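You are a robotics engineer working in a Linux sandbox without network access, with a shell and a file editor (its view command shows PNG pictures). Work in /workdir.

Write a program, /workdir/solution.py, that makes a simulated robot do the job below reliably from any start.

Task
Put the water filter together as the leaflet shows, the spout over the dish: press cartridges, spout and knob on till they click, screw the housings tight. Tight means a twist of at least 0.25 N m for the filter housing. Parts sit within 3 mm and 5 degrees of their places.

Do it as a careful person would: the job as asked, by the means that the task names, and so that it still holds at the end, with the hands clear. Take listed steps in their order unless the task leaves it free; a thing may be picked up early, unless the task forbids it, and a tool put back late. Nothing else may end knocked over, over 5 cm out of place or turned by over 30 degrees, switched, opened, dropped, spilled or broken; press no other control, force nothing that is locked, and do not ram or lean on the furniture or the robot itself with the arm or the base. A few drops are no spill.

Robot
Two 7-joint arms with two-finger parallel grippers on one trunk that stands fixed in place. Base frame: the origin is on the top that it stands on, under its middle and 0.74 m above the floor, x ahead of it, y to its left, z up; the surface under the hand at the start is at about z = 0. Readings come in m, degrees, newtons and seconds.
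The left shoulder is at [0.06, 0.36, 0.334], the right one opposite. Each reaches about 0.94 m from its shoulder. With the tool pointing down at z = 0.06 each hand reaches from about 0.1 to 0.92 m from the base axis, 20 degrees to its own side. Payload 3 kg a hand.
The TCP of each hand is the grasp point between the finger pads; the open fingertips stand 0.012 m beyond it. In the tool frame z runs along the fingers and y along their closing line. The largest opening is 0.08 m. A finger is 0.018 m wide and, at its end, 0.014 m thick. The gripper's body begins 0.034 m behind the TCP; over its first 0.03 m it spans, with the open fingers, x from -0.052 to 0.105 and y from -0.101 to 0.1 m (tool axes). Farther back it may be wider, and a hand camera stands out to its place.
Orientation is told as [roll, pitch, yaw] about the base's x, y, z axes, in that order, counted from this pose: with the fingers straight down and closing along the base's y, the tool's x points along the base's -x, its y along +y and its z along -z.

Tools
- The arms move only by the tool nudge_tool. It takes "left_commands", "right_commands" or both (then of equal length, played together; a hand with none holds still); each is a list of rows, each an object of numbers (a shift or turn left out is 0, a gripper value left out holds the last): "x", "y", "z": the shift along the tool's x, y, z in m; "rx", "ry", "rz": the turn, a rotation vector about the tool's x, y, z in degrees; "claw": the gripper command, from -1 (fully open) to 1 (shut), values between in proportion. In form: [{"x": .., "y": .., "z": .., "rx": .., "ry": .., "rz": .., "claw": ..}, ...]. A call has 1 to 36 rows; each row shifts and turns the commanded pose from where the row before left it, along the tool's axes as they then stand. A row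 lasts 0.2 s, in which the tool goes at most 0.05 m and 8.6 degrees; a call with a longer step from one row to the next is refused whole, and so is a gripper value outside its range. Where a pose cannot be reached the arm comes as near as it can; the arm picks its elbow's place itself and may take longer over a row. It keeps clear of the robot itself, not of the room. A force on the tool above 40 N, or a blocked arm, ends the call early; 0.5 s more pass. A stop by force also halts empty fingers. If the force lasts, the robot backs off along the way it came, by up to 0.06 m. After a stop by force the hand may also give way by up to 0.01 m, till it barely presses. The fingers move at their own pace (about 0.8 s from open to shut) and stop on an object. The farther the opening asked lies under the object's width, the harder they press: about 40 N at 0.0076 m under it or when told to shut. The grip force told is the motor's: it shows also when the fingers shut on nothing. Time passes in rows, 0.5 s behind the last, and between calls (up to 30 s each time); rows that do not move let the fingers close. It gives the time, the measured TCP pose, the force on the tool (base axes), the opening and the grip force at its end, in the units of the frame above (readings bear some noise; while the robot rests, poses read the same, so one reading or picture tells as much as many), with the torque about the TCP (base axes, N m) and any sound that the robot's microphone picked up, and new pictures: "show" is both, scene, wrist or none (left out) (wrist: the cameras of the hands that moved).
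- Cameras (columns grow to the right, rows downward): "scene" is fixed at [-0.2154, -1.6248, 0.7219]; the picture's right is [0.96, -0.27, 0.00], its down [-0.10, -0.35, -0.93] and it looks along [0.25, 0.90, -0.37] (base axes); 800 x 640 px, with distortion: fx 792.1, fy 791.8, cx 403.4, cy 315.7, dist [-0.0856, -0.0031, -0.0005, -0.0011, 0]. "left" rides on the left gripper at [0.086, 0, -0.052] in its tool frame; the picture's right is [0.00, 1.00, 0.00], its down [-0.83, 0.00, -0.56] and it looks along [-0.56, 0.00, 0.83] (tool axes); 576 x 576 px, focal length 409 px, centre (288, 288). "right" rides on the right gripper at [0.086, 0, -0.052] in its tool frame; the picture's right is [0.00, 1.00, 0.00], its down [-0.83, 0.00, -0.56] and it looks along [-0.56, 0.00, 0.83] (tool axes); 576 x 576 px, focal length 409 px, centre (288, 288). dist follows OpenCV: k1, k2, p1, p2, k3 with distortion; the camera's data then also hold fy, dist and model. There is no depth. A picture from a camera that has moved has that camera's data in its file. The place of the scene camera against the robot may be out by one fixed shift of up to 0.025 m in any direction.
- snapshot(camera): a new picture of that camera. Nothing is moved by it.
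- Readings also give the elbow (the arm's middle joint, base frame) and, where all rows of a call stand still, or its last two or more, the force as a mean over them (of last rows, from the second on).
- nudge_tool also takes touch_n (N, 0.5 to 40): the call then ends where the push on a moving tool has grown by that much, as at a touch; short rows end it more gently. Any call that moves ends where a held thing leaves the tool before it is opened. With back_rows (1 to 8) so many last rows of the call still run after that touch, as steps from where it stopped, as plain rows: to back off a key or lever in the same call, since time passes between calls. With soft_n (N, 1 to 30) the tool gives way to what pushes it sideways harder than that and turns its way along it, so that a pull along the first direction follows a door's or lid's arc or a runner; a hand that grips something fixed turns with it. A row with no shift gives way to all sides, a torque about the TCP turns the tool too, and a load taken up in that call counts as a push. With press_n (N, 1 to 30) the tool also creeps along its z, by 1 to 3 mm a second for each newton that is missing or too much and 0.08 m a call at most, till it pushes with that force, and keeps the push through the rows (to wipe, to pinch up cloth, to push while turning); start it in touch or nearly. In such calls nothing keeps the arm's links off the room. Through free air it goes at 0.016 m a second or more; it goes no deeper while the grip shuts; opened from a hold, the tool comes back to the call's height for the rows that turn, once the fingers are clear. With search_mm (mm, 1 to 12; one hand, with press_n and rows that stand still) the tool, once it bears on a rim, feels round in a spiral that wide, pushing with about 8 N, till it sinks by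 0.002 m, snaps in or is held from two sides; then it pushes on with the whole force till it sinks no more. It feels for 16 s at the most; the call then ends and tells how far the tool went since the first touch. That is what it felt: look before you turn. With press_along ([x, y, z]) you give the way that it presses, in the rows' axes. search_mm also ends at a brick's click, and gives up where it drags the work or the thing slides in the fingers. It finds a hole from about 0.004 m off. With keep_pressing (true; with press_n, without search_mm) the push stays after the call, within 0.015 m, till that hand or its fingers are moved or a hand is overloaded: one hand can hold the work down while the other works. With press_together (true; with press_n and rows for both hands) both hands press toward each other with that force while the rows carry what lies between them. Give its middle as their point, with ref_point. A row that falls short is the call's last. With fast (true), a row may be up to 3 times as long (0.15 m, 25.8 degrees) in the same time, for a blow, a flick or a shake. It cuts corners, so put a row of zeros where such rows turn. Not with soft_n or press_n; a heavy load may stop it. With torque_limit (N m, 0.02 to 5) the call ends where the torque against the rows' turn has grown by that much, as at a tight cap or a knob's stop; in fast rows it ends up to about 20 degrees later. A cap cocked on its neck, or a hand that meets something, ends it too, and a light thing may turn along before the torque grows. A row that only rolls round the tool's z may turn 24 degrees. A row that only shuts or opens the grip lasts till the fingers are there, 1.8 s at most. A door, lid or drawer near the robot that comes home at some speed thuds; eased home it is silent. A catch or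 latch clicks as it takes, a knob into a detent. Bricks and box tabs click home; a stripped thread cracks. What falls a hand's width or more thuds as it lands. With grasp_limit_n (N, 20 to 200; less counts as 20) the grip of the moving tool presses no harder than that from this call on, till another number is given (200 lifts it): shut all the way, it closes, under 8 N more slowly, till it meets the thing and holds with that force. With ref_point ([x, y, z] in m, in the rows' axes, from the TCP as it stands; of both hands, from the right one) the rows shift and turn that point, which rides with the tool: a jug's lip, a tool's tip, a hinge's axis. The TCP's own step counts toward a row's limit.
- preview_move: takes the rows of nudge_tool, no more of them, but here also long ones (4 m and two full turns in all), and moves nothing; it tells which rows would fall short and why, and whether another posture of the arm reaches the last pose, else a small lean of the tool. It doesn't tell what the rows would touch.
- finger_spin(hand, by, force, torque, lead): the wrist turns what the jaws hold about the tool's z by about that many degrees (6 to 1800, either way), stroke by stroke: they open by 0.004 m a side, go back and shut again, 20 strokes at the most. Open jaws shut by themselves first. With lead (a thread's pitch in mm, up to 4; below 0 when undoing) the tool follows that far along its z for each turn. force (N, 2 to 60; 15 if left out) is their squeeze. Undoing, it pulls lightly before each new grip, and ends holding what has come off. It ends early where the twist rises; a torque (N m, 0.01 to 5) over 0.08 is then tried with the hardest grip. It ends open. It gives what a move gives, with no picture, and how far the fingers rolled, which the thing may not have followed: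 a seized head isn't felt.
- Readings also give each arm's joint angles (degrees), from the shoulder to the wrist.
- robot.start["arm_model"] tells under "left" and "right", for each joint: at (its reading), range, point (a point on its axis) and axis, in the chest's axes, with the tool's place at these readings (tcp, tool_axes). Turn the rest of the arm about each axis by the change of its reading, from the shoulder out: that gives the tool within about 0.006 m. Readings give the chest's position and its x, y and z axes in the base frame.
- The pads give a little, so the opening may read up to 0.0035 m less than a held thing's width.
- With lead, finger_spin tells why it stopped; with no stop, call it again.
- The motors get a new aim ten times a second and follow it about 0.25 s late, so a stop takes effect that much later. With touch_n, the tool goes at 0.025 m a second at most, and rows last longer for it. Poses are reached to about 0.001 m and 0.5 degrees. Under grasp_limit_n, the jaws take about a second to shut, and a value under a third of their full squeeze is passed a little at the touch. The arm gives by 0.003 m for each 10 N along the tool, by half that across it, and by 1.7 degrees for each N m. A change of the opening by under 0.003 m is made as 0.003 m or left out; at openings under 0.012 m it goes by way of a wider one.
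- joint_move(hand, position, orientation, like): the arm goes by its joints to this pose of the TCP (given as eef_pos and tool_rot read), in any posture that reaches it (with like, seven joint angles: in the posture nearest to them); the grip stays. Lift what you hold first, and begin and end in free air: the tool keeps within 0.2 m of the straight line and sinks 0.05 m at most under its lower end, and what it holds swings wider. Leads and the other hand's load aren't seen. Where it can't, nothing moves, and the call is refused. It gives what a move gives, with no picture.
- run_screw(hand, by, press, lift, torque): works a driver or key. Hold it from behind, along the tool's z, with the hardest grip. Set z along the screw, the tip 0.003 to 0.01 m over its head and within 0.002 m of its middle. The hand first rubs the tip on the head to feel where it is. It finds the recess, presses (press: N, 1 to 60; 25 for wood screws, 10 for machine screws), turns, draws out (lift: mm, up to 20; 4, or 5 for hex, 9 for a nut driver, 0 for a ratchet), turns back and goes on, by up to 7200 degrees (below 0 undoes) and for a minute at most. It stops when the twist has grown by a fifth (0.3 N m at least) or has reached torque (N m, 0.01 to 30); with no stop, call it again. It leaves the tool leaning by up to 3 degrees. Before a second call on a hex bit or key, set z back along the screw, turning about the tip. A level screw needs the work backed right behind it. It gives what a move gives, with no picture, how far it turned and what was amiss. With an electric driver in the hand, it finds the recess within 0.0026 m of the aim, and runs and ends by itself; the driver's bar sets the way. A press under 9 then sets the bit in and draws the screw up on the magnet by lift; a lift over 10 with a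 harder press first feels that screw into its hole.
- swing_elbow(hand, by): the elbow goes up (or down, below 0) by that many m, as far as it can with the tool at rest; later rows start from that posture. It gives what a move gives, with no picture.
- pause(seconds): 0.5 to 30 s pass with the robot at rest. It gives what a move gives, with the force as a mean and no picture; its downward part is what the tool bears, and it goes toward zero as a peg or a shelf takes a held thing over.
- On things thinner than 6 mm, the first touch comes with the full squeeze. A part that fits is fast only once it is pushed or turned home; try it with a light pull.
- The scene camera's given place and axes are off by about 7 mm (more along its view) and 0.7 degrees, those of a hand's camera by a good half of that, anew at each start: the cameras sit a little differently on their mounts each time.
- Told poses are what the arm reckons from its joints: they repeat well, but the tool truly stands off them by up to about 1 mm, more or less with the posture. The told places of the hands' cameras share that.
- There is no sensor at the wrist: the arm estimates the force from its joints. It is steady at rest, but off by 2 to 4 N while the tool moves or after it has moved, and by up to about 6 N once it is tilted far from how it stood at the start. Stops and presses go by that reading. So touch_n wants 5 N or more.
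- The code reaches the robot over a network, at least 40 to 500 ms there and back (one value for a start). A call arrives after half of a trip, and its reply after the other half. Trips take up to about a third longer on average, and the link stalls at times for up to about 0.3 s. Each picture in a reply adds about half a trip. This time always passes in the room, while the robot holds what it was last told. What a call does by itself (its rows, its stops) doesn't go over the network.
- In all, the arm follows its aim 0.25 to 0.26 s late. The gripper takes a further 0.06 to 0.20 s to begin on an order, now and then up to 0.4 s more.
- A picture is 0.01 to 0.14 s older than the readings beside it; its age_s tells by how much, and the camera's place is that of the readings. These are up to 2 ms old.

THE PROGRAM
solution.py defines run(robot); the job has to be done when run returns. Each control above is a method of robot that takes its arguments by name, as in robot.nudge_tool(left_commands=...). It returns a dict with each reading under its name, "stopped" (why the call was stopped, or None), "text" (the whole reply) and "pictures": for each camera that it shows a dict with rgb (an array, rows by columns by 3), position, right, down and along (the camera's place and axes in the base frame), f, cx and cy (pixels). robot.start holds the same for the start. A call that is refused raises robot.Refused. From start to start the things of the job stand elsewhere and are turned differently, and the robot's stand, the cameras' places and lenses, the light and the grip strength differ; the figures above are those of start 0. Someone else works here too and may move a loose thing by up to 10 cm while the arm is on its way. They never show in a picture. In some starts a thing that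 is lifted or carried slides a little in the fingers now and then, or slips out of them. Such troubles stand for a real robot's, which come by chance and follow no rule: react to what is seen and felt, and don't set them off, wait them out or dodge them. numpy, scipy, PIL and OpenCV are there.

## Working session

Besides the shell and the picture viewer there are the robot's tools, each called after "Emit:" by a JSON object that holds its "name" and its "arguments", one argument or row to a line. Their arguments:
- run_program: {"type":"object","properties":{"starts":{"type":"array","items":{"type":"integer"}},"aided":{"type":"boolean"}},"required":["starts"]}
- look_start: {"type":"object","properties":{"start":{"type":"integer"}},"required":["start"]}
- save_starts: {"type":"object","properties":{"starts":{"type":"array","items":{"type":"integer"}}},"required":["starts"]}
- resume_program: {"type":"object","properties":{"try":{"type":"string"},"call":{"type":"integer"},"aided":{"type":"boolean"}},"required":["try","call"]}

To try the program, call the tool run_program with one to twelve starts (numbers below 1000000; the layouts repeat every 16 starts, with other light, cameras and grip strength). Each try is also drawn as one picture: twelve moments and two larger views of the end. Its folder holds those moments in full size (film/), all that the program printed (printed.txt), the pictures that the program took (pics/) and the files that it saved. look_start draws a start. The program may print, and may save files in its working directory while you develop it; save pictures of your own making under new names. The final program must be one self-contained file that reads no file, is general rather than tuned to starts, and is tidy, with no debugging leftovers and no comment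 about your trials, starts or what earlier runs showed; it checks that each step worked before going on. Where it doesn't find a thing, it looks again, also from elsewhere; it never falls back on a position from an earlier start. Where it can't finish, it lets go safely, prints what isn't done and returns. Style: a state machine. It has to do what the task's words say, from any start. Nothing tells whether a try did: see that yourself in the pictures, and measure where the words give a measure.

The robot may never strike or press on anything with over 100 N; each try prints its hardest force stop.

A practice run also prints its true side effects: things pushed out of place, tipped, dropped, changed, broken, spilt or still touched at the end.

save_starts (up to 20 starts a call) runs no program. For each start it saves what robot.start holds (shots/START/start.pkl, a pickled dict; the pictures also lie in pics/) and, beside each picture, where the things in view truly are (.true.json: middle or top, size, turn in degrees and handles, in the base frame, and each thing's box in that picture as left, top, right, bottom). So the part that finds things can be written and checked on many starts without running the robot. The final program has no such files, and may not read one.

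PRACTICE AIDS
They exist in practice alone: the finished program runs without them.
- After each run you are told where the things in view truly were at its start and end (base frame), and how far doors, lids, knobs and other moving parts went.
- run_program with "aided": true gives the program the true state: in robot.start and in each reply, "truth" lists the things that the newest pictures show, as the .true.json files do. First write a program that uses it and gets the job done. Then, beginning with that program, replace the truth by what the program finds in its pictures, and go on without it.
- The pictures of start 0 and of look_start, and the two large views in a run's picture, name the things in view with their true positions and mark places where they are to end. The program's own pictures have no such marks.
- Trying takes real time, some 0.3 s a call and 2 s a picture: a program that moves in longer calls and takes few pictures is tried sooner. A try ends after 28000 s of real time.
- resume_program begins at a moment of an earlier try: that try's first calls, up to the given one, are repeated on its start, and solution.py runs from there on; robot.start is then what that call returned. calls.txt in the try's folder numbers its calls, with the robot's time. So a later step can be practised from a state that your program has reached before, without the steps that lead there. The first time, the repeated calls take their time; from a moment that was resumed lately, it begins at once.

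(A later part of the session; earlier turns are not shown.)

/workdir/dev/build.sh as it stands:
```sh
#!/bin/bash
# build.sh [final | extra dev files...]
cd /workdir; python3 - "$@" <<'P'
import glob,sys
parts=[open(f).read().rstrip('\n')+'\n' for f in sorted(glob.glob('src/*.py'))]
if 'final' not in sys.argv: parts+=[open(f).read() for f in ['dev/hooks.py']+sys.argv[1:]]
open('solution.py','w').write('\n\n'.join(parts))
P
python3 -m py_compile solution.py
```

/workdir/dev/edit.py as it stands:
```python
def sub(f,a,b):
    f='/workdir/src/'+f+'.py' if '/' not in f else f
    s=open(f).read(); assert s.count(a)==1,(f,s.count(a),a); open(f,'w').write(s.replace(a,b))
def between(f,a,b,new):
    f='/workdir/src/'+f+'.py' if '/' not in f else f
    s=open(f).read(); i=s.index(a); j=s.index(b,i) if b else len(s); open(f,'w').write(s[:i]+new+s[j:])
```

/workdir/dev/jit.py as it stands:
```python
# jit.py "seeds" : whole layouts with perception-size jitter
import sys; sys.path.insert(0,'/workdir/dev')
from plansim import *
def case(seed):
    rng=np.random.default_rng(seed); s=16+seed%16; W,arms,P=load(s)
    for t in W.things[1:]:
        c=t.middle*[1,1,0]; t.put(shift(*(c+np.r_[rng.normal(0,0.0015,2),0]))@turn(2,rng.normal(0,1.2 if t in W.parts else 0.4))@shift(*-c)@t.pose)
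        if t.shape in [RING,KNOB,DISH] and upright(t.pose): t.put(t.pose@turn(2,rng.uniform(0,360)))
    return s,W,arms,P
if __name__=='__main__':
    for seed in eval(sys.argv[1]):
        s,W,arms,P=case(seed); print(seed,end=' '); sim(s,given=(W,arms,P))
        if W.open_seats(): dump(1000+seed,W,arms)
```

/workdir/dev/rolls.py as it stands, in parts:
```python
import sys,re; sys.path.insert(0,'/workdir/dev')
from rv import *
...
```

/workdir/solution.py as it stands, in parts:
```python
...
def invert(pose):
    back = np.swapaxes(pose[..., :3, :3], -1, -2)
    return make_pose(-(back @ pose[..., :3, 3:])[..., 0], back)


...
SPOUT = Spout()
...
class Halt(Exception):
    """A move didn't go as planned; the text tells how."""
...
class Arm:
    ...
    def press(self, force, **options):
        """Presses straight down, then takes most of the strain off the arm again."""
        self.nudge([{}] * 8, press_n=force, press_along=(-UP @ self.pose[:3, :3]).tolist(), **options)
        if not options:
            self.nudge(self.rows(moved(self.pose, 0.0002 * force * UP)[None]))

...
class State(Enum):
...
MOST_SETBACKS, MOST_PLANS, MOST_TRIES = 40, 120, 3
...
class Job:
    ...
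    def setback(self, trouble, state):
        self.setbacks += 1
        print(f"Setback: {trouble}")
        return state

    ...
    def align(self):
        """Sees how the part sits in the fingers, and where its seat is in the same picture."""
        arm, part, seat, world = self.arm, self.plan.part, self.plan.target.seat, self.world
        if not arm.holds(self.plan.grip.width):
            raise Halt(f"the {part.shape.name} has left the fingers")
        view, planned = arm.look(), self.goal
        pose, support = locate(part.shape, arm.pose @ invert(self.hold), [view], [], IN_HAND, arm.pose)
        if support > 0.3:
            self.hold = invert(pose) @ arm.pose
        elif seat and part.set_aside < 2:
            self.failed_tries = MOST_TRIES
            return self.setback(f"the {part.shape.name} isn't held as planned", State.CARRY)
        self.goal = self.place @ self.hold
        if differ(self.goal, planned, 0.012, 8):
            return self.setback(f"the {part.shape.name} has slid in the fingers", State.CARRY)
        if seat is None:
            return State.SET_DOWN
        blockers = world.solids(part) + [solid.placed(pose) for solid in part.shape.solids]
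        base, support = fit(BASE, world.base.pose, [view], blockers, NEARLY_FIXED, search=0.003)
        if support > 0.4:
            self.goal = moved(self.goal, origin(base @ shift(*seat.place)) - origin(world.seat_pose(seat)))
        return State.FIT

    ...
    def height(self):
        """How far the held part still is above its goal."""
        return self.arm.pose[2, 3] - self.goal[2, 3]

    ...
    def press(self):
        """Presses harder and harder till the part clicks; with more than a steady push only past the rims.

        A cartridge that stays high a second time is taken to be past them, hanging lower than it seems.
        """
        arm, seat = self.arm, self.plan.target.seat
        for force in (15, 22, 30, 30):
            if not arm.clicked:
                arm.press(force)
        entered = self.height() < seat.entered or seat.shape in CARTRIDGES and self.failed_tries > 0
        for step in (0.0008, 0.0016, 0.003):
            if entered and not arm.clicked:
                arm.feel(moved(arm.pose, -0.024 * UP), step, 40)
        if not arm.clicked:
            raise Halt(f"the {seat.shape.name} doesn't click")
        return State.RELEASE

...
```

View /workdir/v/a.png

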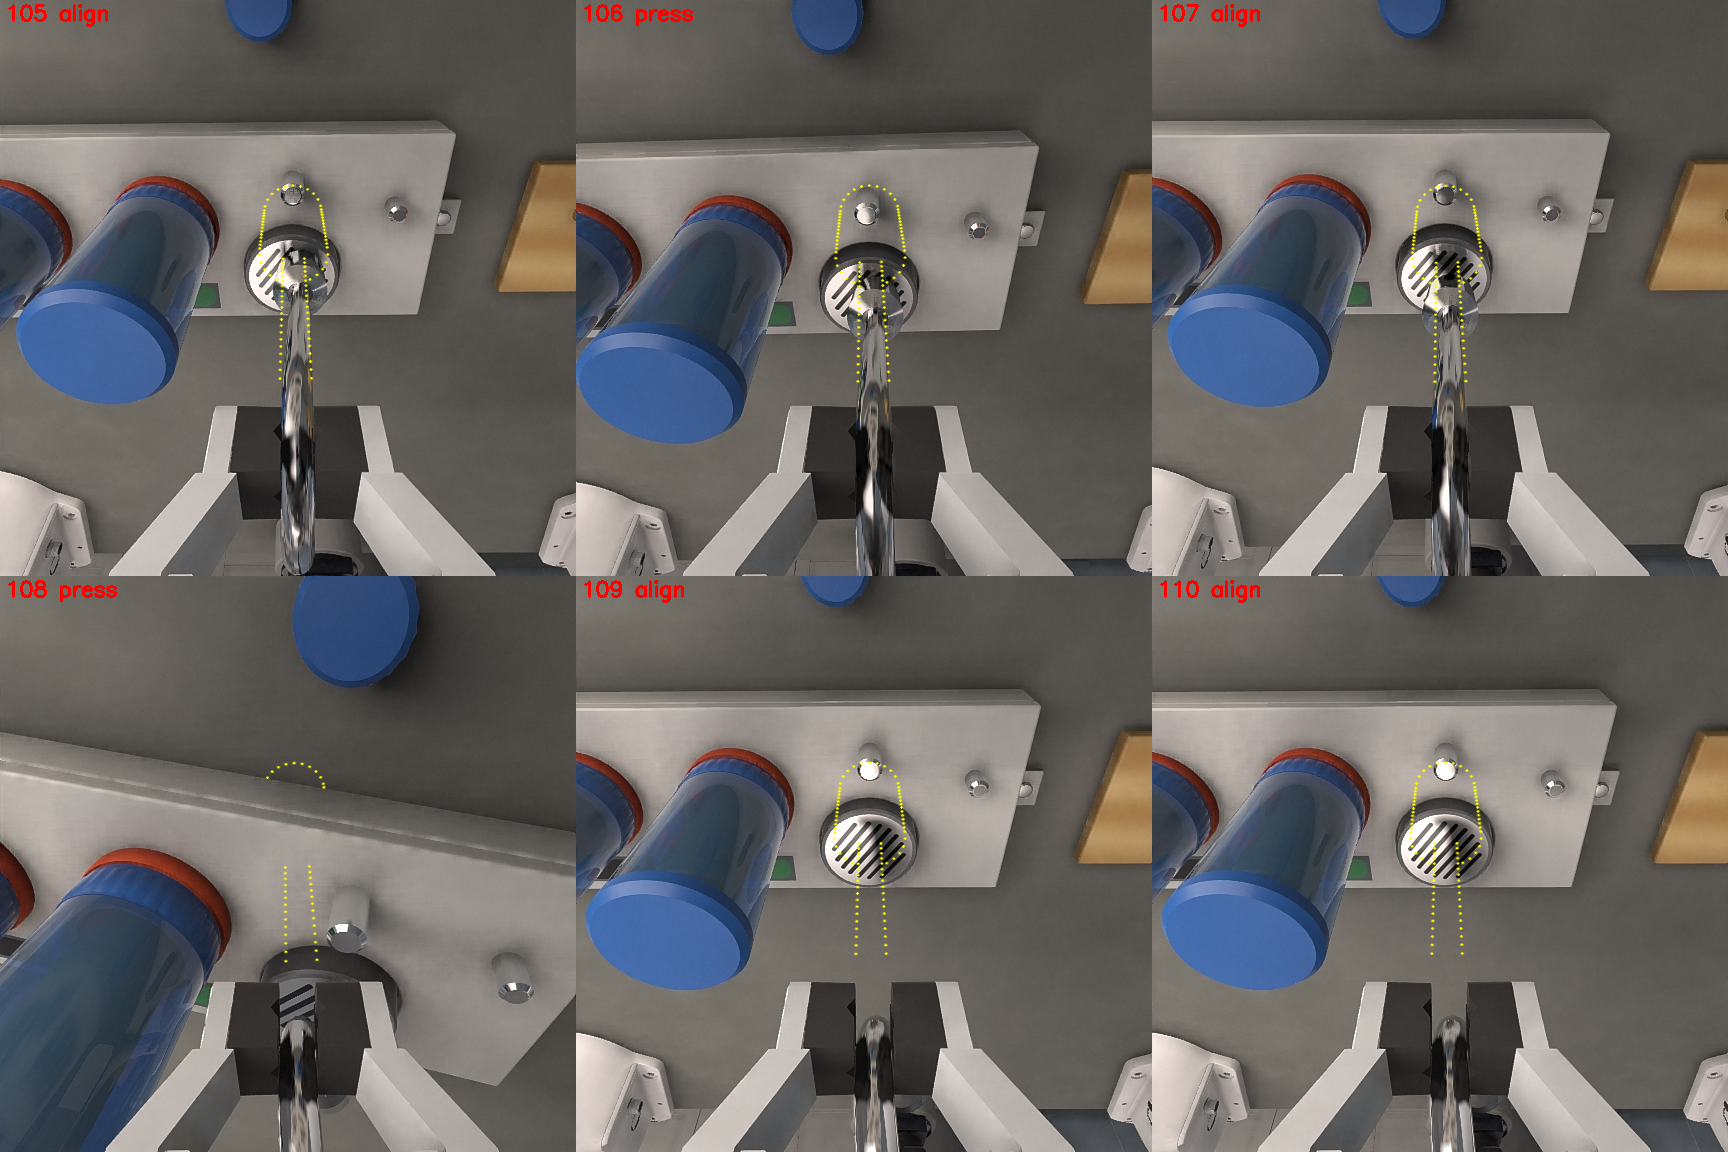

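```bash
cd /workdir && python3 - <<'E'
import sys; sys.path.insert(0,'/workdir/dev')
from edit import *
sub('70_job','''        if support > 0.3:
            self.hold = invert(pose) @ arm.pose
        elif seat and part.set_aside < 2:
            self.failed_tries = MOST_TRIES
            return self.setback(f"the {part.shape.name} isn't held as planned", State.CARRY)
''','''        if seat and part.set_aside < 2 and support < (0.5 if part.shape is SPOUT else 0.3):
            self.failed_tries = MOST_TRIES
            return self.setback(f"the {part.shape.name} isn't held as planned", State.CARRY)
        if support > 0.3:
            self.hold = invert(pose) @ arm.pose
''')
sub('70_job','''        for force in (15, 22, 30, 30):
            if not arm.clicked:
                arm.press(force)
''','''        for force in (15, 22, 30, 30):
            if not arm.clicked:
                arm.press(force)
            if not arm.clicked and self.height() < -0.02:
                self.failed_tries = MOST_TRIES
                raise Halt(f"the {seat.shape.name} gives way in the fingers")
''')
E
grep -h -E "press (15|22|30)  h -([2-9]|[0-9][0-9])" runs/0[3-9]*/log.txt | sort -k4 -n | awk '{print $2":"$4}' | tr '\n' ' '; bash dev/build.sh; python3 -m pyflakes solution.py 2>/dev/null | head -3; cat dev/jt.sh
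```

```text
30:-49.2 30:-48.3 22:-11.7 30:-3.5 30:-3.3 15:-3.2 22:-3.2 30:-2.3 22:-2.1 cd /workdir; (OMP_NUM_THREADS=1 python3 dev/jit.py "list($1)[0::2]" > /tmp/j1.txt 2>&1 & OMP_NUM_THREADS=1 python3 dev/jit.py "list($1)[1::2]" > /tmp/j2.txt 2>&1; wait)
cat /tmp/j1.txt /tmp/j2.txt | awk '/STUCK|NO|Error/ || $4>27 {printf "%s L%s %s %s ", $1,$2,$3,$4; for(i=5;i<NF;i++) if ($i ~ /push|STUCK|HOME|NO|sp>/) printf "%s ",$i; print $NF}'; cat /tmp/j1.txt /tmp/j2.txt | wc -l
```

Emit:
{"name": "run_program", "arguments": {
  "starts": [245,248,249,250,251,252,253,254,255,256,257,258],
  "aided": true
}}

```text
start 245: the program ran to its end; ended at 1538 s after 650 calls; force stops 1, the hardest at 40 N; side effects: none; picture: runs/060_start245/film.png
truly, at the start (base frame, m): seal ring middle [0.498, 0.157, 0.004], turned -51.0 degrees; seal ring middle [0.294, 0.161, 0.004], turned -117.0 degrees; seal ring middle [0.175, 0.141, 0.004], turned -146.0 degrees; drip dish middle [0.137, -0.074, 0.01], turned -70.0 degrees; sediment cartridge middle [0.28, 0.314, 0.017], turned -104.0 degrees; filter housing middle [0.599, 0.479, 0.028], turned -50.0 degrees; carbon cartridge middle [0.375, 0.545, 0.017], turned -100.0 degrees; filter housing middle [0.214, 0.435, 0.028], turned 31.0 degrees; mineral cartridge middle [0.19, 0.315, 0.017], turned -125.0 degrees; filter housing middle [0.489, 0.37, 0.028], turned 6.0 degrees; spout middle [0.231, -0.092, 0.009], turned -104.0 degrees; tap knob middle [0.523, 0.042, 0.013], turned 17.0 degrees; leaflet middle [0.669, 0.14, 0.133], turned -90.0 degrees; spout rest middle [0.4, -0.15, 0.014], turned -90.0 degrees
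truly, at the end (base frame, m): seal ring middle [0.419, 0.27, 0.034], turned -57.0 degrees; seal ring middle [0.418, 0.185, 0.034], turned -118.0 degrees; seal ring middle [0.418, 0.1, 0.034], turned -147.0 degrees; drip dish middle [0.389, 0.028, 0.032], turned -40.0 degrees; filter housing middle [0.418, 0.185, 0.087], turned 105.0 degrees; filter housing middle [0.418, 0.1, 0.087], turned -156.0 degrees; filter housing middle [0.418, 0.27, 0.087], turned -139.0 degrees; spout middle [0.421, 0.028, 0.105], turned -89.0 degrees; tap knob middle [0.43, -0.028, 0.043], turned -104.0 degrees
setbacks 3 open 0

start 248: the program ran to its end; ended at 2040 s after 786 calls; force stops 1, the hardest at 40 N; side effects: none; picture: runs/060_start248/film.png
truly, at the start (base frame, m): seal ring middle [0.5, -0.196, 0.004], turned 17.0 degrees; seal ring middle [0.232, -0.12, 0.004], turned 38.0 degrees; seal ring middle [0.204, -0.015, 0.004], turned 6.0 degrees; drip dish middle [0.109, -0.245, 0.01], turned -4.0 degrees; sediment cartridge middle [0.494, -0.039, 0.017], turned 100.0 degrees; filter housing middle [0.272, 0.125, 0.028], turned 32.0 degrees; carbon cartridge middle [0.484, 0.073, 0.017], turned 11.0 degrees; filter housing middle [0.439, 0.143, 0.028], turned 10.0 degrees; mineral cartridge middle [0.119, 0.143, 0.017], turned 24.0 degrees; filter housing middle [0.409, 0.256, 0.028], turned -81.0 degrees; spout middle [0.392, -0.521, 0.009], turned -150.0 degrees; tap knob middle [0.318, 0.003, 0.013], turned -37.0 degrees; leaflet middle [0.666, -0.103, 0.133], turned -89.0 degrees; spout rest middle [0.324, -0.426, 0.014], turned -114.0 degrees
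truly, at the end (base frame, m): seal ring middle [0.417, -0.15, 0.034], turned 21.0 degrees; seal ring middle [0.418, -0.065, 0.034], turned 42.0 degrees; seal ring middle [0.417, 0.02, 0.034], turned 7.0 degrees; drip dish middle [0.39, -0.222, 0.032], turned -68.0 degrees; filter housing middle [0.418, 0.02, 0.087], turned 148.0 degrees; filter housing middle [0.418, -0.065, 0.087], turned 164.0 degrees; filter housing middle [0.418, -0.15, 0.087], turned 162.0 degrees; spout middle [0.421, -0.222, 0.105], turned -90.0 degrees; tap knob middle [0.43, -0.278, 0.043], turned 38.0 degrees
setbacks 9 open 0

start 249: the program ran to its end; ended at 1913 s after 716 calls; force stops 0; side effects: none; picture: runs/060_start249/film.png
truly, at the start (base frame, m): seal ring middle [0.5, 0.154, 0.004], turned 32.0 degrees; seal ring middle [0.249, 0.15, 0.004], turned 155.0 degrees; seal ring middle [0.498, -0.078, 0.004], turned 168.0 degrees; drip dish middle [0.302, -0.37, 0.01], turned -4.0 degrees; sediment cartridge middle [0.282, 0.008, 0.017], turned -120.0 degrees; filter housing middle [0.361, 0.161, 0.028], turned -171.0 degrees; carbon cartridge middle [0.326, 0.351, 0.017], turned -114.0 degrees; filter housing middle [0.498, 0.305, 0.028], turned 169.0 degrees; mineral cartridge middle [0.167, 0.103, 0.017], turned 147.0 degrees; filter housing middle [0.189, 0.255, 0.028], turned -108.0 degrees; spout middle [0.512, -0.007, 0.014], turned 77.0 degrees; tap knob middle [0.44, -0.448, 0.013], turned 105.0 degrees; leaflet middle [0.669, -0.06, 0.133], turned -90.0 degrees; spout rest middle [0.4, -0.35, 0.014], turned -90.0 degrees
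truly, at the end (base frame, m): seal ring middle [0.417, 0.07, 0.034], turned 31.0 degrees; seal ring middle [0.419, -0.014, 0.034], turned 156.0 degrees; seal ring middle [0.418, -0.1, 0.034], turned 166.0 degrees; drip dish middle [0.39, -0.172, 0.032], turned 71.0 degrees; filter housing middle [0.418, -0.1, 0.087], turned -109.0 degrees; filter housing middle [0.418, -0.015, 0.087], turned -123.0 degrees; filter housing middle [0.418, 0.07, 0.087], turned 171.0 degrees; spout middle [0.421, -0.172, 0.105], turned -89.0 degrees; tap knob middle [0.43, -0.228, 0.043], turned 61.0 degrees
setbacks 4 open 0

start 250: the program ran to its end; ended at 1689 s after 640 calls; force stops 1, the hardest at 40 N; side effects: none; picture: runs/060_start250/film.png
truly, at the start (base frame, m): seal ring middle [0.198, 0.112, 0.004], turned -96.0 degrees; seal ring middle [0.128, -0.118, 0.004], turned -31.0 degrees; seal ring middle [0.202, 0.021, 0.004], turned 180.0 degrees; drip dish middle [0.496, -0.134, 0.01], turned 124.0 degrees; sediment cartridge middle [0.201, 0.349, 0.017], turned -107.0 degrees; filter housing middle [0.256, 0.212, 0.028], turned 7.0 degrees; carbon cartridge middle [0.337, 0.308, 0.017], turned -100.0 degrees; filter housing middle [0.517, 0.234, 0.028], turned 94.0 degrees; mineral cartridge middle [0.303, 0.064, 0.017], turned -55.0 degrees; filter housing middle [0.097, 0.181, 0.028], turned 5.0 degrees; spout middle [0.219, -0.106, 0.009], turned 49.0 degrees; tap knob middle [0.508, 0.025, 0.013], turned 164.0 degrees; leaflet middle [0.669, -0.005, 0.133], turned -91.0 degrees
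truly, at the end (base frame, m): seal ring middle [0.419, 0.085, 0.034], turned -96.0 degrees; seal ring middle [0.417, 0.17, 0.034], turned -14.0 degrees; seal ring middle [0.417, 0.0, 0.034], turned 179.0 degrees; drip dish middle [0.389, -0.071, 0.032], turned 154.0 degrees; filter housing middle [0.418, 0.0, 0.087], turned 141.0 degrees; filter housing middle [0.418, 0.17, 0.087], turned -169.0 degrees; filter housing middle [0.418, 0.085, 0.087], turned -165.0 degrees; spout middle [0.421, -0.072, 0.105], turned -90.0 degrees; tap knob middle [0.43, -0.128, 0.043], turned 149.0 degrees
setbacks 0 open 0

start 251: the program ran to its end; ended at 1677 s after 662 calls; force stops 5, the hardest at 45 N; side effects: none; picture: runs/060_start251/film.png
truly, at the start (base frame, m): seal ring middle [0.248, 0.044, 0.004], turned -7.0 degrees; seal ring middle [0.182, -0.059, 0.004], turned -52.0 degrees; seal ring middle [0.306, -0.1, 0.004], turned 95.0 degrees; drip dish middle [0.306, -0.302, 0.01], turned -94.0 degrees; sediment cartridge middle [0.327, -0.006, 0.017], turned -86.0 degrees; filter housing middle [0.308, 0.165, 0.028], turned -172.0 degrees; carbon cartridge middle [0.512, 0.242, 0.017], turned -63.0 degrees; filter housing middle [0.329, 0.31, 0.028], turned -142.0 degrees; mineral cartridge middle [0.331, 0.079, 0.043], turned 179.0 degrees; filter housing middle [0.155, 0.129, 0.028], turned -106.0 degrees; spout middle [0.18, -0.17, 0.009], turned -154.0 degrees; tap knob middle [0.524, -0.107, 0.013], turned 123.0 degrees; leaflet middle [0.663, -0.108, 0.133], turned -88.0 degrees; spout rest middle [0.4, -0.35, 0.014], turned -90.0 degrees
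truly, at the end (base frame, m): seal ring middle [0.418, 0.07, 0.034], turned -10.0 degrees; seal ring middle [0.419, -0.015, 0.034], turned -53.0 degrees; seal ring middle [0.418, -0.1, 0.034], turned 96.0 degrees; drip dish middle [0.389, -0.172, 0.032], turned 10.0 degrees; filter housing middle [0.418, -0.1, 0.087], turned -159.0 degrees; filter housing middle [0.418, -0.015, 0.087], turned 177.0 degrees; filter housing middle [0.418, 0.07, 0.087], turned 103.0 degrees; spout middle [0.421, -0.172, 0.105], turned -90.0 degrees; tap knob middle [0.43, -0.228, 0.043], turned 67.0 degrees
setbacks 5 open 0

start 252: the program ran to its end; ended at 1528 s after 657 calls; force stops 2, the hardest at 41 N; side effects: none; picture: runs/060_start252/film.png
truly, at the start (base frame, m): seal ring middle [0.293, -0.167, 0.004], turned 147.0 degrees; seal ring middle [0.515, -0.125, 0.004], turned -162.0 degrees; seal ring middle [0.513, -0.265, 0.004], turned 6.0 degrees; drip dish middle [0.195, -0.278, 0.01], turned -122.0 degrees; sediment cartridge middle [0.228, 0.224, 0.017], turned -21.0 degrees; filter housing middle [0.587, 0.253, 0.028], turned -45.0 degrees; carbon cartridge middle [0.195, -0.033, 0.017], turned 178.0 degrees; filter housing middle [0.205, 0.297, 0.028], turned -91.0 degrees; mineral cartridge middle [0.291, 0.079, 0.017], turned 68.0 degrees; filter housing middle [0.405, 0.241, 0.028], turned -147.0 degrees; spout middle [0.49, -0.133, 0.075], turned 162.0 degrees; tap knob middle [0.188, -0.101, 0.013], turned 96.0 degrees; leaflet middle [0.669, -0.06, 0.133], turned -90.0 degrees; spout rest middle [0.4, -0.35, 0.014], turned -90.0 degrees
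truly, at the end (base frame, m): seal ring middle [0.418, -0.099, 0.034], turned 179.0 degrees; seal ring middle [0.418, 0.07, 0.034], turned -163.0 degrees; seal ring middle [0.418, -0.014, 0.034], turned 3.0 degrees; drip dish middle [0.39, -0.173, 0.032], turned 144.0 degrees; filter housing middle [0.418, -0.1, 0.087], turned -136.0 degrees; filter housing middle [0.418, 0.07, 0.087], turned -133.0 degrees; filter housing middle [0.418, -0.015, 0.087], turned 164.0 degrees; spout middle [0.421, -0.172, 0.105], turned -90.0 degrees; tap knob middle [0.43, -0.228, 0.043], turned 79.0 degrees; tea basket middle [0.3, 0.85, 0.031], turned -90.0 degrees
setbacks 4 open 0

start 253: the program ran to its end; ended at 1551 s after 593 calls; force stops 0; side effects: none; picture: runs/060_start253/film.png
truly, at the start (base frame, m): seal ring middle [0.507, 0.211, 0.004], turned -77.0 degrees; seal ring middle [0.153, 0.144, 0.004], turned -96.0 degrees; seal ring middle [0.297, 0.099, 0.004], turned 76.0 degrees; sediment cartridge middle [0.555, 0.42, 0.017], turned 142.0 degrees; filter housing middle [0.432, 0.523, 0.028], turned 95.0 degrees; carbon cartridge middle [0.386, 0.407, 0.017], turned -136.0 degrees; filter housing middle [0.268, 0.349, 0.028], turned 136.0 degrees; mineral cartridge middle [0.199, 0.471, 0.017], turned -137.0 degrees; filter housing middle [0.289, 0.215, 0.028], turned 82.0 degrees; spout middle [0.479, -0.229, 0.015], turned -124.0 degrees; tap knob middle [0.546, -0.135, 0.013], turned -99.0 degrees; leaflet middle [0.669, 0.14, 0.133], turned -90.0 degrees; spout rest middle [0.47, -0.179, 0.014], turned -90.0 degrees
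truly, at the end (base frame, m): seal ring middle [0.418, 0.186, 0.034], turned -70.0 degrees; seal ring middle [0.418, 0.269, 0.034], turned -95.0 degrees; seal ring middle [0.418, 0.1, 0.034], turned 75.0 degrees; drip dish middle [0.389, 0.029, 0.032], turned -92.0 degrees; filter housing middle [0.418, 0.185, 0.087], turned -108.0 degrees; filter housing middle [0.418, 0.1, 0.087], turned 62.0 degrees; filter housing middle [0.418, 0.27, 0.087], turned -106.0 degrees; spout middle [0.421, 0.028, 0.105], turned -90.0 degrees; tap knob middle [0.43, -0.028, 0.043], turned -144.0 degrees
setbacks 2 open 0

start 254: the program ran to its end; ended at 1547 s after 666 calls; force stops 0; side effects: none; picture: runs/060_start254/film.png
truly, at the start (base frame, m): seal ring middle [0.187, 0.276, 0.004], turned 7.0 degrees; seal ring middle [0.21, -0.338, 0.004], turned -98.0 degrees; seal ring middle [0.315, 0.009, 0.004], turned -175.0 degrees; drip dish middle [0.421, -0.495, 0.01], turned -106.0 degrees; sediment cartridge middle [0.382, 0.325, 0.017], turned 67.0 degrees; filter housing middle [0.185, -0.068, 0.028], turned 7.0 degrees; carbon cartridge middle [0.173, 0.039, 0.017], turned -134.0 degrees; filter housing middle [0.303, 0.196, 0.028], turned -27.0 degrees; mineral cartridge middle [0.324, 0.101, 0.017], turned 64.0 degrees; filter housing middle [0.52, 0.139, 0.028], turned 160.0 degrees; spout middle [0.179, -0.192, 0.009], turned 69.0 degrees; tap knob middle [0.274, -0.072, 0.013], turned 140.0 degrees; leaflet middle [0.586, -0.154, 0.133], turned -97.0 degrees; spout rest middle [0.4, -0.35, 0.014], turned -90.0 degrees
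truly, at the end (base frame, m): seal ring middle [0.418, 0.07, 0.034], turned 0.0 degrees; seal ring middle [0.418, -0.1, 0.034], turned -102.0 degrees; seal ring middle [0.417, -0.015, 0.034], turned -173.0 degrees; drip dish middle [0.39, -0.171, 0.032], turned -133.0 degrees; filter housing middle [0.418, -0.015, 0.087], turned 146.0 degrees; filter housing middle [0.418, -0.1, 0.087], turned -147.0 degrees; filter housing middle [0.418, 0.07, 0.087], turned 119.0 degrees; spout middle [0.421, -0.172, 0.105], turned -89.0 degrees; tap knob middle [0.43, -0.228, 0.043], turned 36.0 degrees
setbacks 1 open 0

start 255: the program ran to its end; ended at 1502 s after 654 calls; force stops 0; side effects: none; picture: runs/060_start255/film.png
truly, at the start (base frame, m): seal ring middle [0.3, -0.075, 0.004], turned -16.0 degrees; seal ring middle [0.238, -0.329, 0.004], turned -137.0 degrees; drip dish middle [0.33, -0.47, 0.01], turned 25.0 degrees; sediment cartridge middle [0.299, 0.055, 0.017], turned -76.0 degrees; filter housing middle [0.304, 0.282, 0.028], turned -177.0 degrees; carbon cartridge middle [0.545, 0.37, 0.017], turned -66.0 degrees; filter housing middle [0.057, 0.2, 0.028], turned 134.0 degrees; filter housing middle [0.428, 0.283, 0.028], turned 120.0 degrees; spout middle [0.313, -0.147, 0.015], turned -95.0 degrees; tap knob middle [0.504, -0.132, 0.013], turned 19.0 degrees; leaflet middle [0.655, -0.027, 0.133], turned -87.0 degrees; spout rest middle [0.4, -0.35, 0.014], turned -90.0 degrees
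truly, at the end (base frame, m): seal ring middle [0.417, -0.015, 0.034], turned -19.0 degrees; seal ring middle [0.418, 0.07, 0.034], turned 129.0 degrees; seal ring middle [0.418, -0.099, 0.034], turned -117.0 degrees; drip dish middle [0.389, -0.172, 0.032], turned -20.0 degrees; filter housing middle [0.418, -0.015, 0.087], turned -151.0 degrees; filter housing middle [0.418, -0.1, 0.087], turned -132.0 degrees; filter housing middle [0.418, 0.07, 0.087], turned -121.0 degrees; spout middle [0.421, -0.171, 0.105], turned -92.0 degrees; tap knob middle [0.43, -0.228, 0.043], turned -11.0 degrees
setbacks 4 open 0

start 256: the program ran to its end; ended at 608 s after 293 calls; force stops 0; side effects: none; picture: runs/060_start256/film.png
truly, at the start (base frame, m): seal ring middle [0.192, -0.5, 0.004], turned -36.0 degrees; seal ring middle [0.212, -0.297, 0.004], turned -8.0 degrees; drip dish middle [0.302, -0.499, 0.01], turned -41.0 degrees; sediment cartridge middle [0.461, 0.128, 0.017], turned -101.0 degrees; carbon cartridge middle [0.325, 0.126, 0.017], turned 12.0 degrees; filter housing middle [0.142, 0.055, 0.028], turned -158.0 degrees; mineral cartridge middle [0.327, 0.322, 0.017], turned 171.0 degrees; filter housing middle [0.504, 0.273, 0.028], turned -45.0 degrees; spout middle [0.419, -0.09, 0.075], turned -102.0 degrees; tap knob middle [0.267, -0.135, 0.013], turned 117.0 degrees; leaflet middle [0.619, -0.11, 0.133], turned -90.0 degrees; spout rest middle [0.35, -0.4, 0.014], turned -90.0 degrees
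truly, at the end (base frame, m): seal ring middle [0.368, -0.15, 0.034], turned 86.0 degrees; seal ring middle [0.368, 0.02, 0.034], turned -34.0 degrees; seal ring middle [0.134, -0.252, 0.004], turned -10.0 degrees; drip dish middle [0.302, -0.499, 0.01], turned -41.0 degrees; sediment cartridge middle [0.461, 0.128, 0.017], turned -101.0 degrees; filter housing middle [0.082, 0.22, 0.028], turned -9.0 degrees; carbon cartridge middle [0.325, 0.126, 0.017], turned 12.0 degrees; filter housing middle [0.142, 0.055, 0.028], turned -158.0 degrees; mineral cartridge middle [0.327, 0.322, 0.017], turned 171.0 degrees; filter housing middle [0.504, 0.273, 0.028], turned -45.0 degrees; spout middle [0.419, -0.09, 0.075], turned -102.0 degrees; tap knob middle [0.267, -0.135, 0.013], turned 117.0 degrees; tea basket middle [0.25, 0.8, 0.031], turned -90.0 degrees
setbacks 5 open 10

start 257: the program did not end by itself; ended at 61 s after 38 calls; force stops 0; side effects: none; picture: runs/060_start257/film.png
truly, at the start (base frame, m): seal ring middle [0.292, 0.124, 0.004], turned 83.0 degrees; drip dish middle [0.188, -0.243, 0.01], turned -17.0 degrees; sediment cartridge middle [0.362, 0.441, 0.017], turned -44.0 degrees; filter housing middle [0.54, 0.433, 0.028], turned 37.0 degrees; carbon cartridge middle [0.532, 0.186, 0.017], turned 49.0 degrees; filter housing middle [0.231, 0.337, 0.028], turned -122.0 degrees; mineral cartridge middle [0.513, 0.118, 0.017], turned -173.0 degrees; filter housing middle [0.407, 0.317, 0.028], turned 147.0 degrees; spout middle [0.441, -0.259, 0.016], turned 103.0 degrees; tap knob middle [0.274, 0.018, 0.013], turned 118.0 degrees; leaflet middle [0.669, 0.04, 0.133], turned -90.0 degrees
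truly, at the end (base frame, m): seal ring middle [0.292, 0.124, 0.004], turned 83.0 degrees; seal ring middle [0.121, 0.112, 0.004], turned 1.0 degrees; seal ring middle [0.157, 0.012, 0.004], turned -34.0 degrees; drip dish middle [0.188, -0.243, 0.01], turned -17.0 degrees; sediment cartridge middle [0.362, 0.441, 0.017], turned -44.0 degrees; filter housing middle [0.54, 0.433, 0.028], turned 37.0 degrees; carbon cartridge middle [0.532, 0.186, 0.017], turned 49.0 degrees; filter housing middle [0.231, 0.337, 0.028], turned -122.0 degrees; mineral cartridge middle [0.513, 0.118, 0.017], turned -173.0 degrees; filter housing middle [0.407, 0.317, 0.028], turned 147.0 degrees; spout middle [0.441, -0.259, 0.016], turned 103.0 degrees; tap knob middle [0.274, 0.018, 0.013], turned 118.0 degrees; leaflet middle [0.669, 0.04, 0.133], turned -90.0 degrees

start 258: the program ran to its end; ended at 1722 s after 680 calls; force stops 1, the hardest at 40 N; side effects: none; picture: runs/060_start258/film.png
truly, at the start (base frame, m): seal ring middle [0.295, 0.059, 0.004], turned -179.0 degrees; seal ring middle [0.207, 0.16, 0.004], turned -176.0 degrees; seal ring middle [0.285, -0.042, 0.004], turned 69.0 degrees; drip dish middle [0.227, -0.223, 0.01], turned 39.0 degrees; sediment cartridge middle [0.393, 0.419, 0.017], turned -68.0 degrees; filter housing middle [0.344, 0.264, 0.028], turned 43.0 degrees; carbon cartridge middle [0.492, 0.195, 0.017], turned 86.0 degrees; filter housing middle [0.192, 0.27, 0.028], turned 107.0 degrees; mineral cartridge middle [0.499, 0.04, 0.017], turned 158.0 degrees; filter housing middle [0.596, 0.344, 0.028], turned 89.0 degrees; spout middle [0.36, -0.396, 0.009], turned 144.0 degrees; tap knob middle [0.594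, -0.237, 0.013], turned -81.0 degrees; spout rest middle [0.406, -0.293, 0.014], turned -91.0 degrees; leaflet middle [0.659, 0.042, 0.133], turned -88.0 degrees
truly, at the end (base frame, m): seal ring middle [0.418, 0.084, 0.034], turned -179.0 degrees; seal ring middle [0.419, 0.17, 0.034], turned -178.0 degrees; seal ring middle [0.417, 0.0, 0.034], turned 67.0 degrees; drip dish middle [0.389, -0.072, 0.032], turned -158.0 degrees; filter housing middle [0.418, 0.0, 0.087], turned -121.0 degrees; filter housing middle [0.418, 0.085, 0.087], turned -120.0 degrees; filter housing middle [0.418, 0.17, 0.087], turned -171.0 degrees; spout middle [0.421, -0.072, 0.105], turned -90.0 degrees; tap knob middle [0.43, -0.128, 0.043], turned -21.0 degrees
setbacks 5 open 0
```

```bash
cd /workdir; ls -la runs/060_start257 | head -50; cat runs/060_start257/printed.txt | head -30; cat runs/060_start257/log.txt; tail -5 runs/060_start257/calls.txt; df -h /workdir /tmp; free -m; dmesg 2>/dev/null | tail -5
```

```text
total 8304
drwxr-xr-x   4 agent agent    4096 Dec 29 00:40 .
drwxr-xr-x 242 agent agent   12288 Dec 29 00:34 ..
-rw-r--r--   1 agent agent     764 Jan  1  1970 calls.txt
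drwxr-xr-x   2 agent agent    4096 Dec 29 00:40 film
-rw-r--r--   1 agent agent 1111548 Jan  1  1970 film.png
-rw-r--r--   1 agent agent      28 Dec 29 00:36 log.txt
drwxr-xr-x   2 agent agent    4096 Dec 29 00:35 pics
-rw-r--r--   1 agent agent       0 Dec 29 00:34 printed.txt
-rw-r--r--   1 agent agent  139248 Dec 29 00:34 solution.py
-rw-r--r--   1 agent agent    4783 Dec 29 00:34 start.pkl
-rw-r--r--   1 agent agent  489095 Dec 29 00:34 view001.pkl
-rw-r--r--   1 agent agent  506272 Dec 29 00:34 view002.pkl
-rw-r--r--   1 agent agent  506221 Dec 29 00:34 view003.pkl
-rw-r--r--   1 agent agent  517275 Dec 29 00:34 view004.pkl
-rw-r--r--   1 agent agent  535151 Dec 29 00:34 view005.pkl
-rw-r--r--   1 agent agent  529478 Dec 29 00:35 view006.pkl
-rw-r--r--   1 agent agent  538950 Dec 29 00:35 view007.pkl
-rw-r--r--   1 agent agent  500919 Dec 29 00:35 view008.pkl
-rw-r--r--   1 agent agent  479389 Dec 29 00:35 view009.pkl
-rw-r--r--   1 agent agent  484601 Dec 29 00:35 view010.pkl
-rw-r--r--   1 agent agent  507825 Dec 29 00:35 view011.pkl
-rw-r--r--   1 agent agent  521549 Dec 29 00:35 view012.pkl
-rw-r--r--   1 agent agent  529887 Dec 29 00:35 view013.pkl
-rw-r--r--   1 agent agent  532034 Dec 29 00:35 view014.pkl
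SURVEY
   orient housi 0.64
34 54.4 s snapshot
35 57.6 s nudge_tool
36 57.7 s snapshot
37 60.6 s nudge_tool
38 60.6 s snapshot
Filesystem      Size  Used Avail Use% Mounted on
/dev/vda        252G   20G   62G  24% /
/dev/vda        252G   20G   62G  24% /
               total        used        free      shared  buff/cache   available
Mem:            3984         408        2979          13         861        3576
Swap:              0           0           0
```

```bash
cd /workdir && cut -c1-200 runs/060_start256/log.txt
```

```text
SURVEY
   hop err 4.0
   hop err 0.0
   hop err 2.0
   hop err 0.0
   hop err 2.0
   hop err 1.0
   hop err 0.0
SURVEYED ['white', 'black', 'green'] missing [] base (360.1 -119.6 -0.0) ['(-0.2 0.4 4.9)', '(-2.3 -2.9 1.8)']
PLAN 151s left seal ring at [ 0.211 -0.297  0.004] grip z18 tilt 12 -> seat
   v21 appro d(0.0 0.0 0.0) turn 0 sup 0.00 truth-fit (-77.5 45.4 -0.0)
!! Setback: the seal ring isn't where it was
   (v22 in approach)
LOOK_AGAIN
   hop err 1.0
   hop err 0.0
   hop err 4.0
PLAN 194s left seal ring at [ 0.103 -0.149  0.004] grip z16 tilt 0 -> seat
   hop err 0.0
   hop err 2.0
   v27 appro d(0.0 0.6 0.0) turn 0 sup 0.94 truth-fit (0.8 -0.3 -0.0)
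   width 0.0054
   v28 fit seal  d(-1.1 0.6 -0.6) rot[0 0 0] sup 0.98 truth-fit (-1.0 0.9 0.0)
   feel off (-0.1 -0.5 -0.6)
   v29 check d(0.4 -0.7 0.0) turn 0 sup 0.92 truth-fit (-0.6 0.3 0.0)
PLAN 229s right seal ring at [ 0.191 -0.5    0.004] grip z17 tilt 40 -> up
   v30 appro d(0.7 0.5 0.0) turn 0 sup 0.90 truth-fit (-0.0 -0.7 -0.0)
   width 0.0045
   v31 fit seal  d(3.0 0.5 -0.8) rot[ 0 -1  0] sup 1.00 truth-fit (-0.2 -0.1 -1.8)
   feel off (0.2 -0.5 8.2)
   v32 check d(-0.5 0.2 0.0) turn 0 sup 0.99 truth-fit (-0.5 -0.6 -0.0)
PLAN 273s right seal ring at [ 0.429 -0.539  0.004] grip z16 tilt 0 -> seat
   v33 appro d(0.2 -0.3 0.0) turn 0 sup 1.00 truth-fit (-0.7 -0.3 -0.0)
   width 0.0054
   v34 fit seal  d(-0.8 0.8 0.6) rot[ 0 -1  0] sup 0.98 truth-fit (-0.7 -0.8 0.3)
   feel off (0.1 0.2 0.8)
   v35 check d(0.7 -0.0 0.0) turn 0 sup 0.95 truth-fit (-0.7 -0.4 0.0)
NO PLAN
NO PLAN
!! Setback: there is no way to the seal ring
   (v36 in choose)
SURVEY
SURVEYED ['white', 'black', 'green'] missing [] base (360.1 -119.6 -0.0) ['(-0.2 0.4 4.9)', '(-2.3 -2.9 1.8)']
NO PLAN
NO PLAN
!! Setback: there is no way to the seal ring
   (v55 in choose)
SURVEY
   v56 seatfit survey white d(1.3 -0.7 -4.8) turn 0.6 s 0.55
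   v56 seatfit survey dish d(0.2 1.1 -2.7) turn 0.7 s 0.56
SURVEYED ['white', 'black', 'green'] missing [] base (360.1 -119.6 -0.0) ['(-0.2 0.4 4.9)', '(-2.3 -2.9 1.8)']
NO PLAN
NO PLAN
!! Setback: there is no way to the seal ring
   (v74 in choose)
SURVEY
   v75 seatfit survey dish d(-0.2 0.3 -4.4) turn 0.6 s 0.55
SURVEYED ['white', 'black', 'green'] missing [] base (360.1 -119.6 -0.0) ['(-0.2 0.4 4.9)', '(-2.3 -2.9 1.8)']
NO PLAN
NO PLAN
!! Setback: there is no way to the seal ring
   (v93 in choose)
LEAVE
!! Not done: a seal ring isn't fitted.
!! Not done: a white cartridge isn't fitted.
!! Not done: a black cartridge isn't fitted.
!! Not done: a green cartridge isn't fitted.
!! Not done: a housing isn't fitted.
!! Not done: a housing isn't fitted.
!! Not done: a housing isn't fitted.
!! Not done: a dish isn't fitted.
!! Not done: a spout isn't fitted.
!! Not done: a knob isn't fitted.
END clock 608 real 892
```

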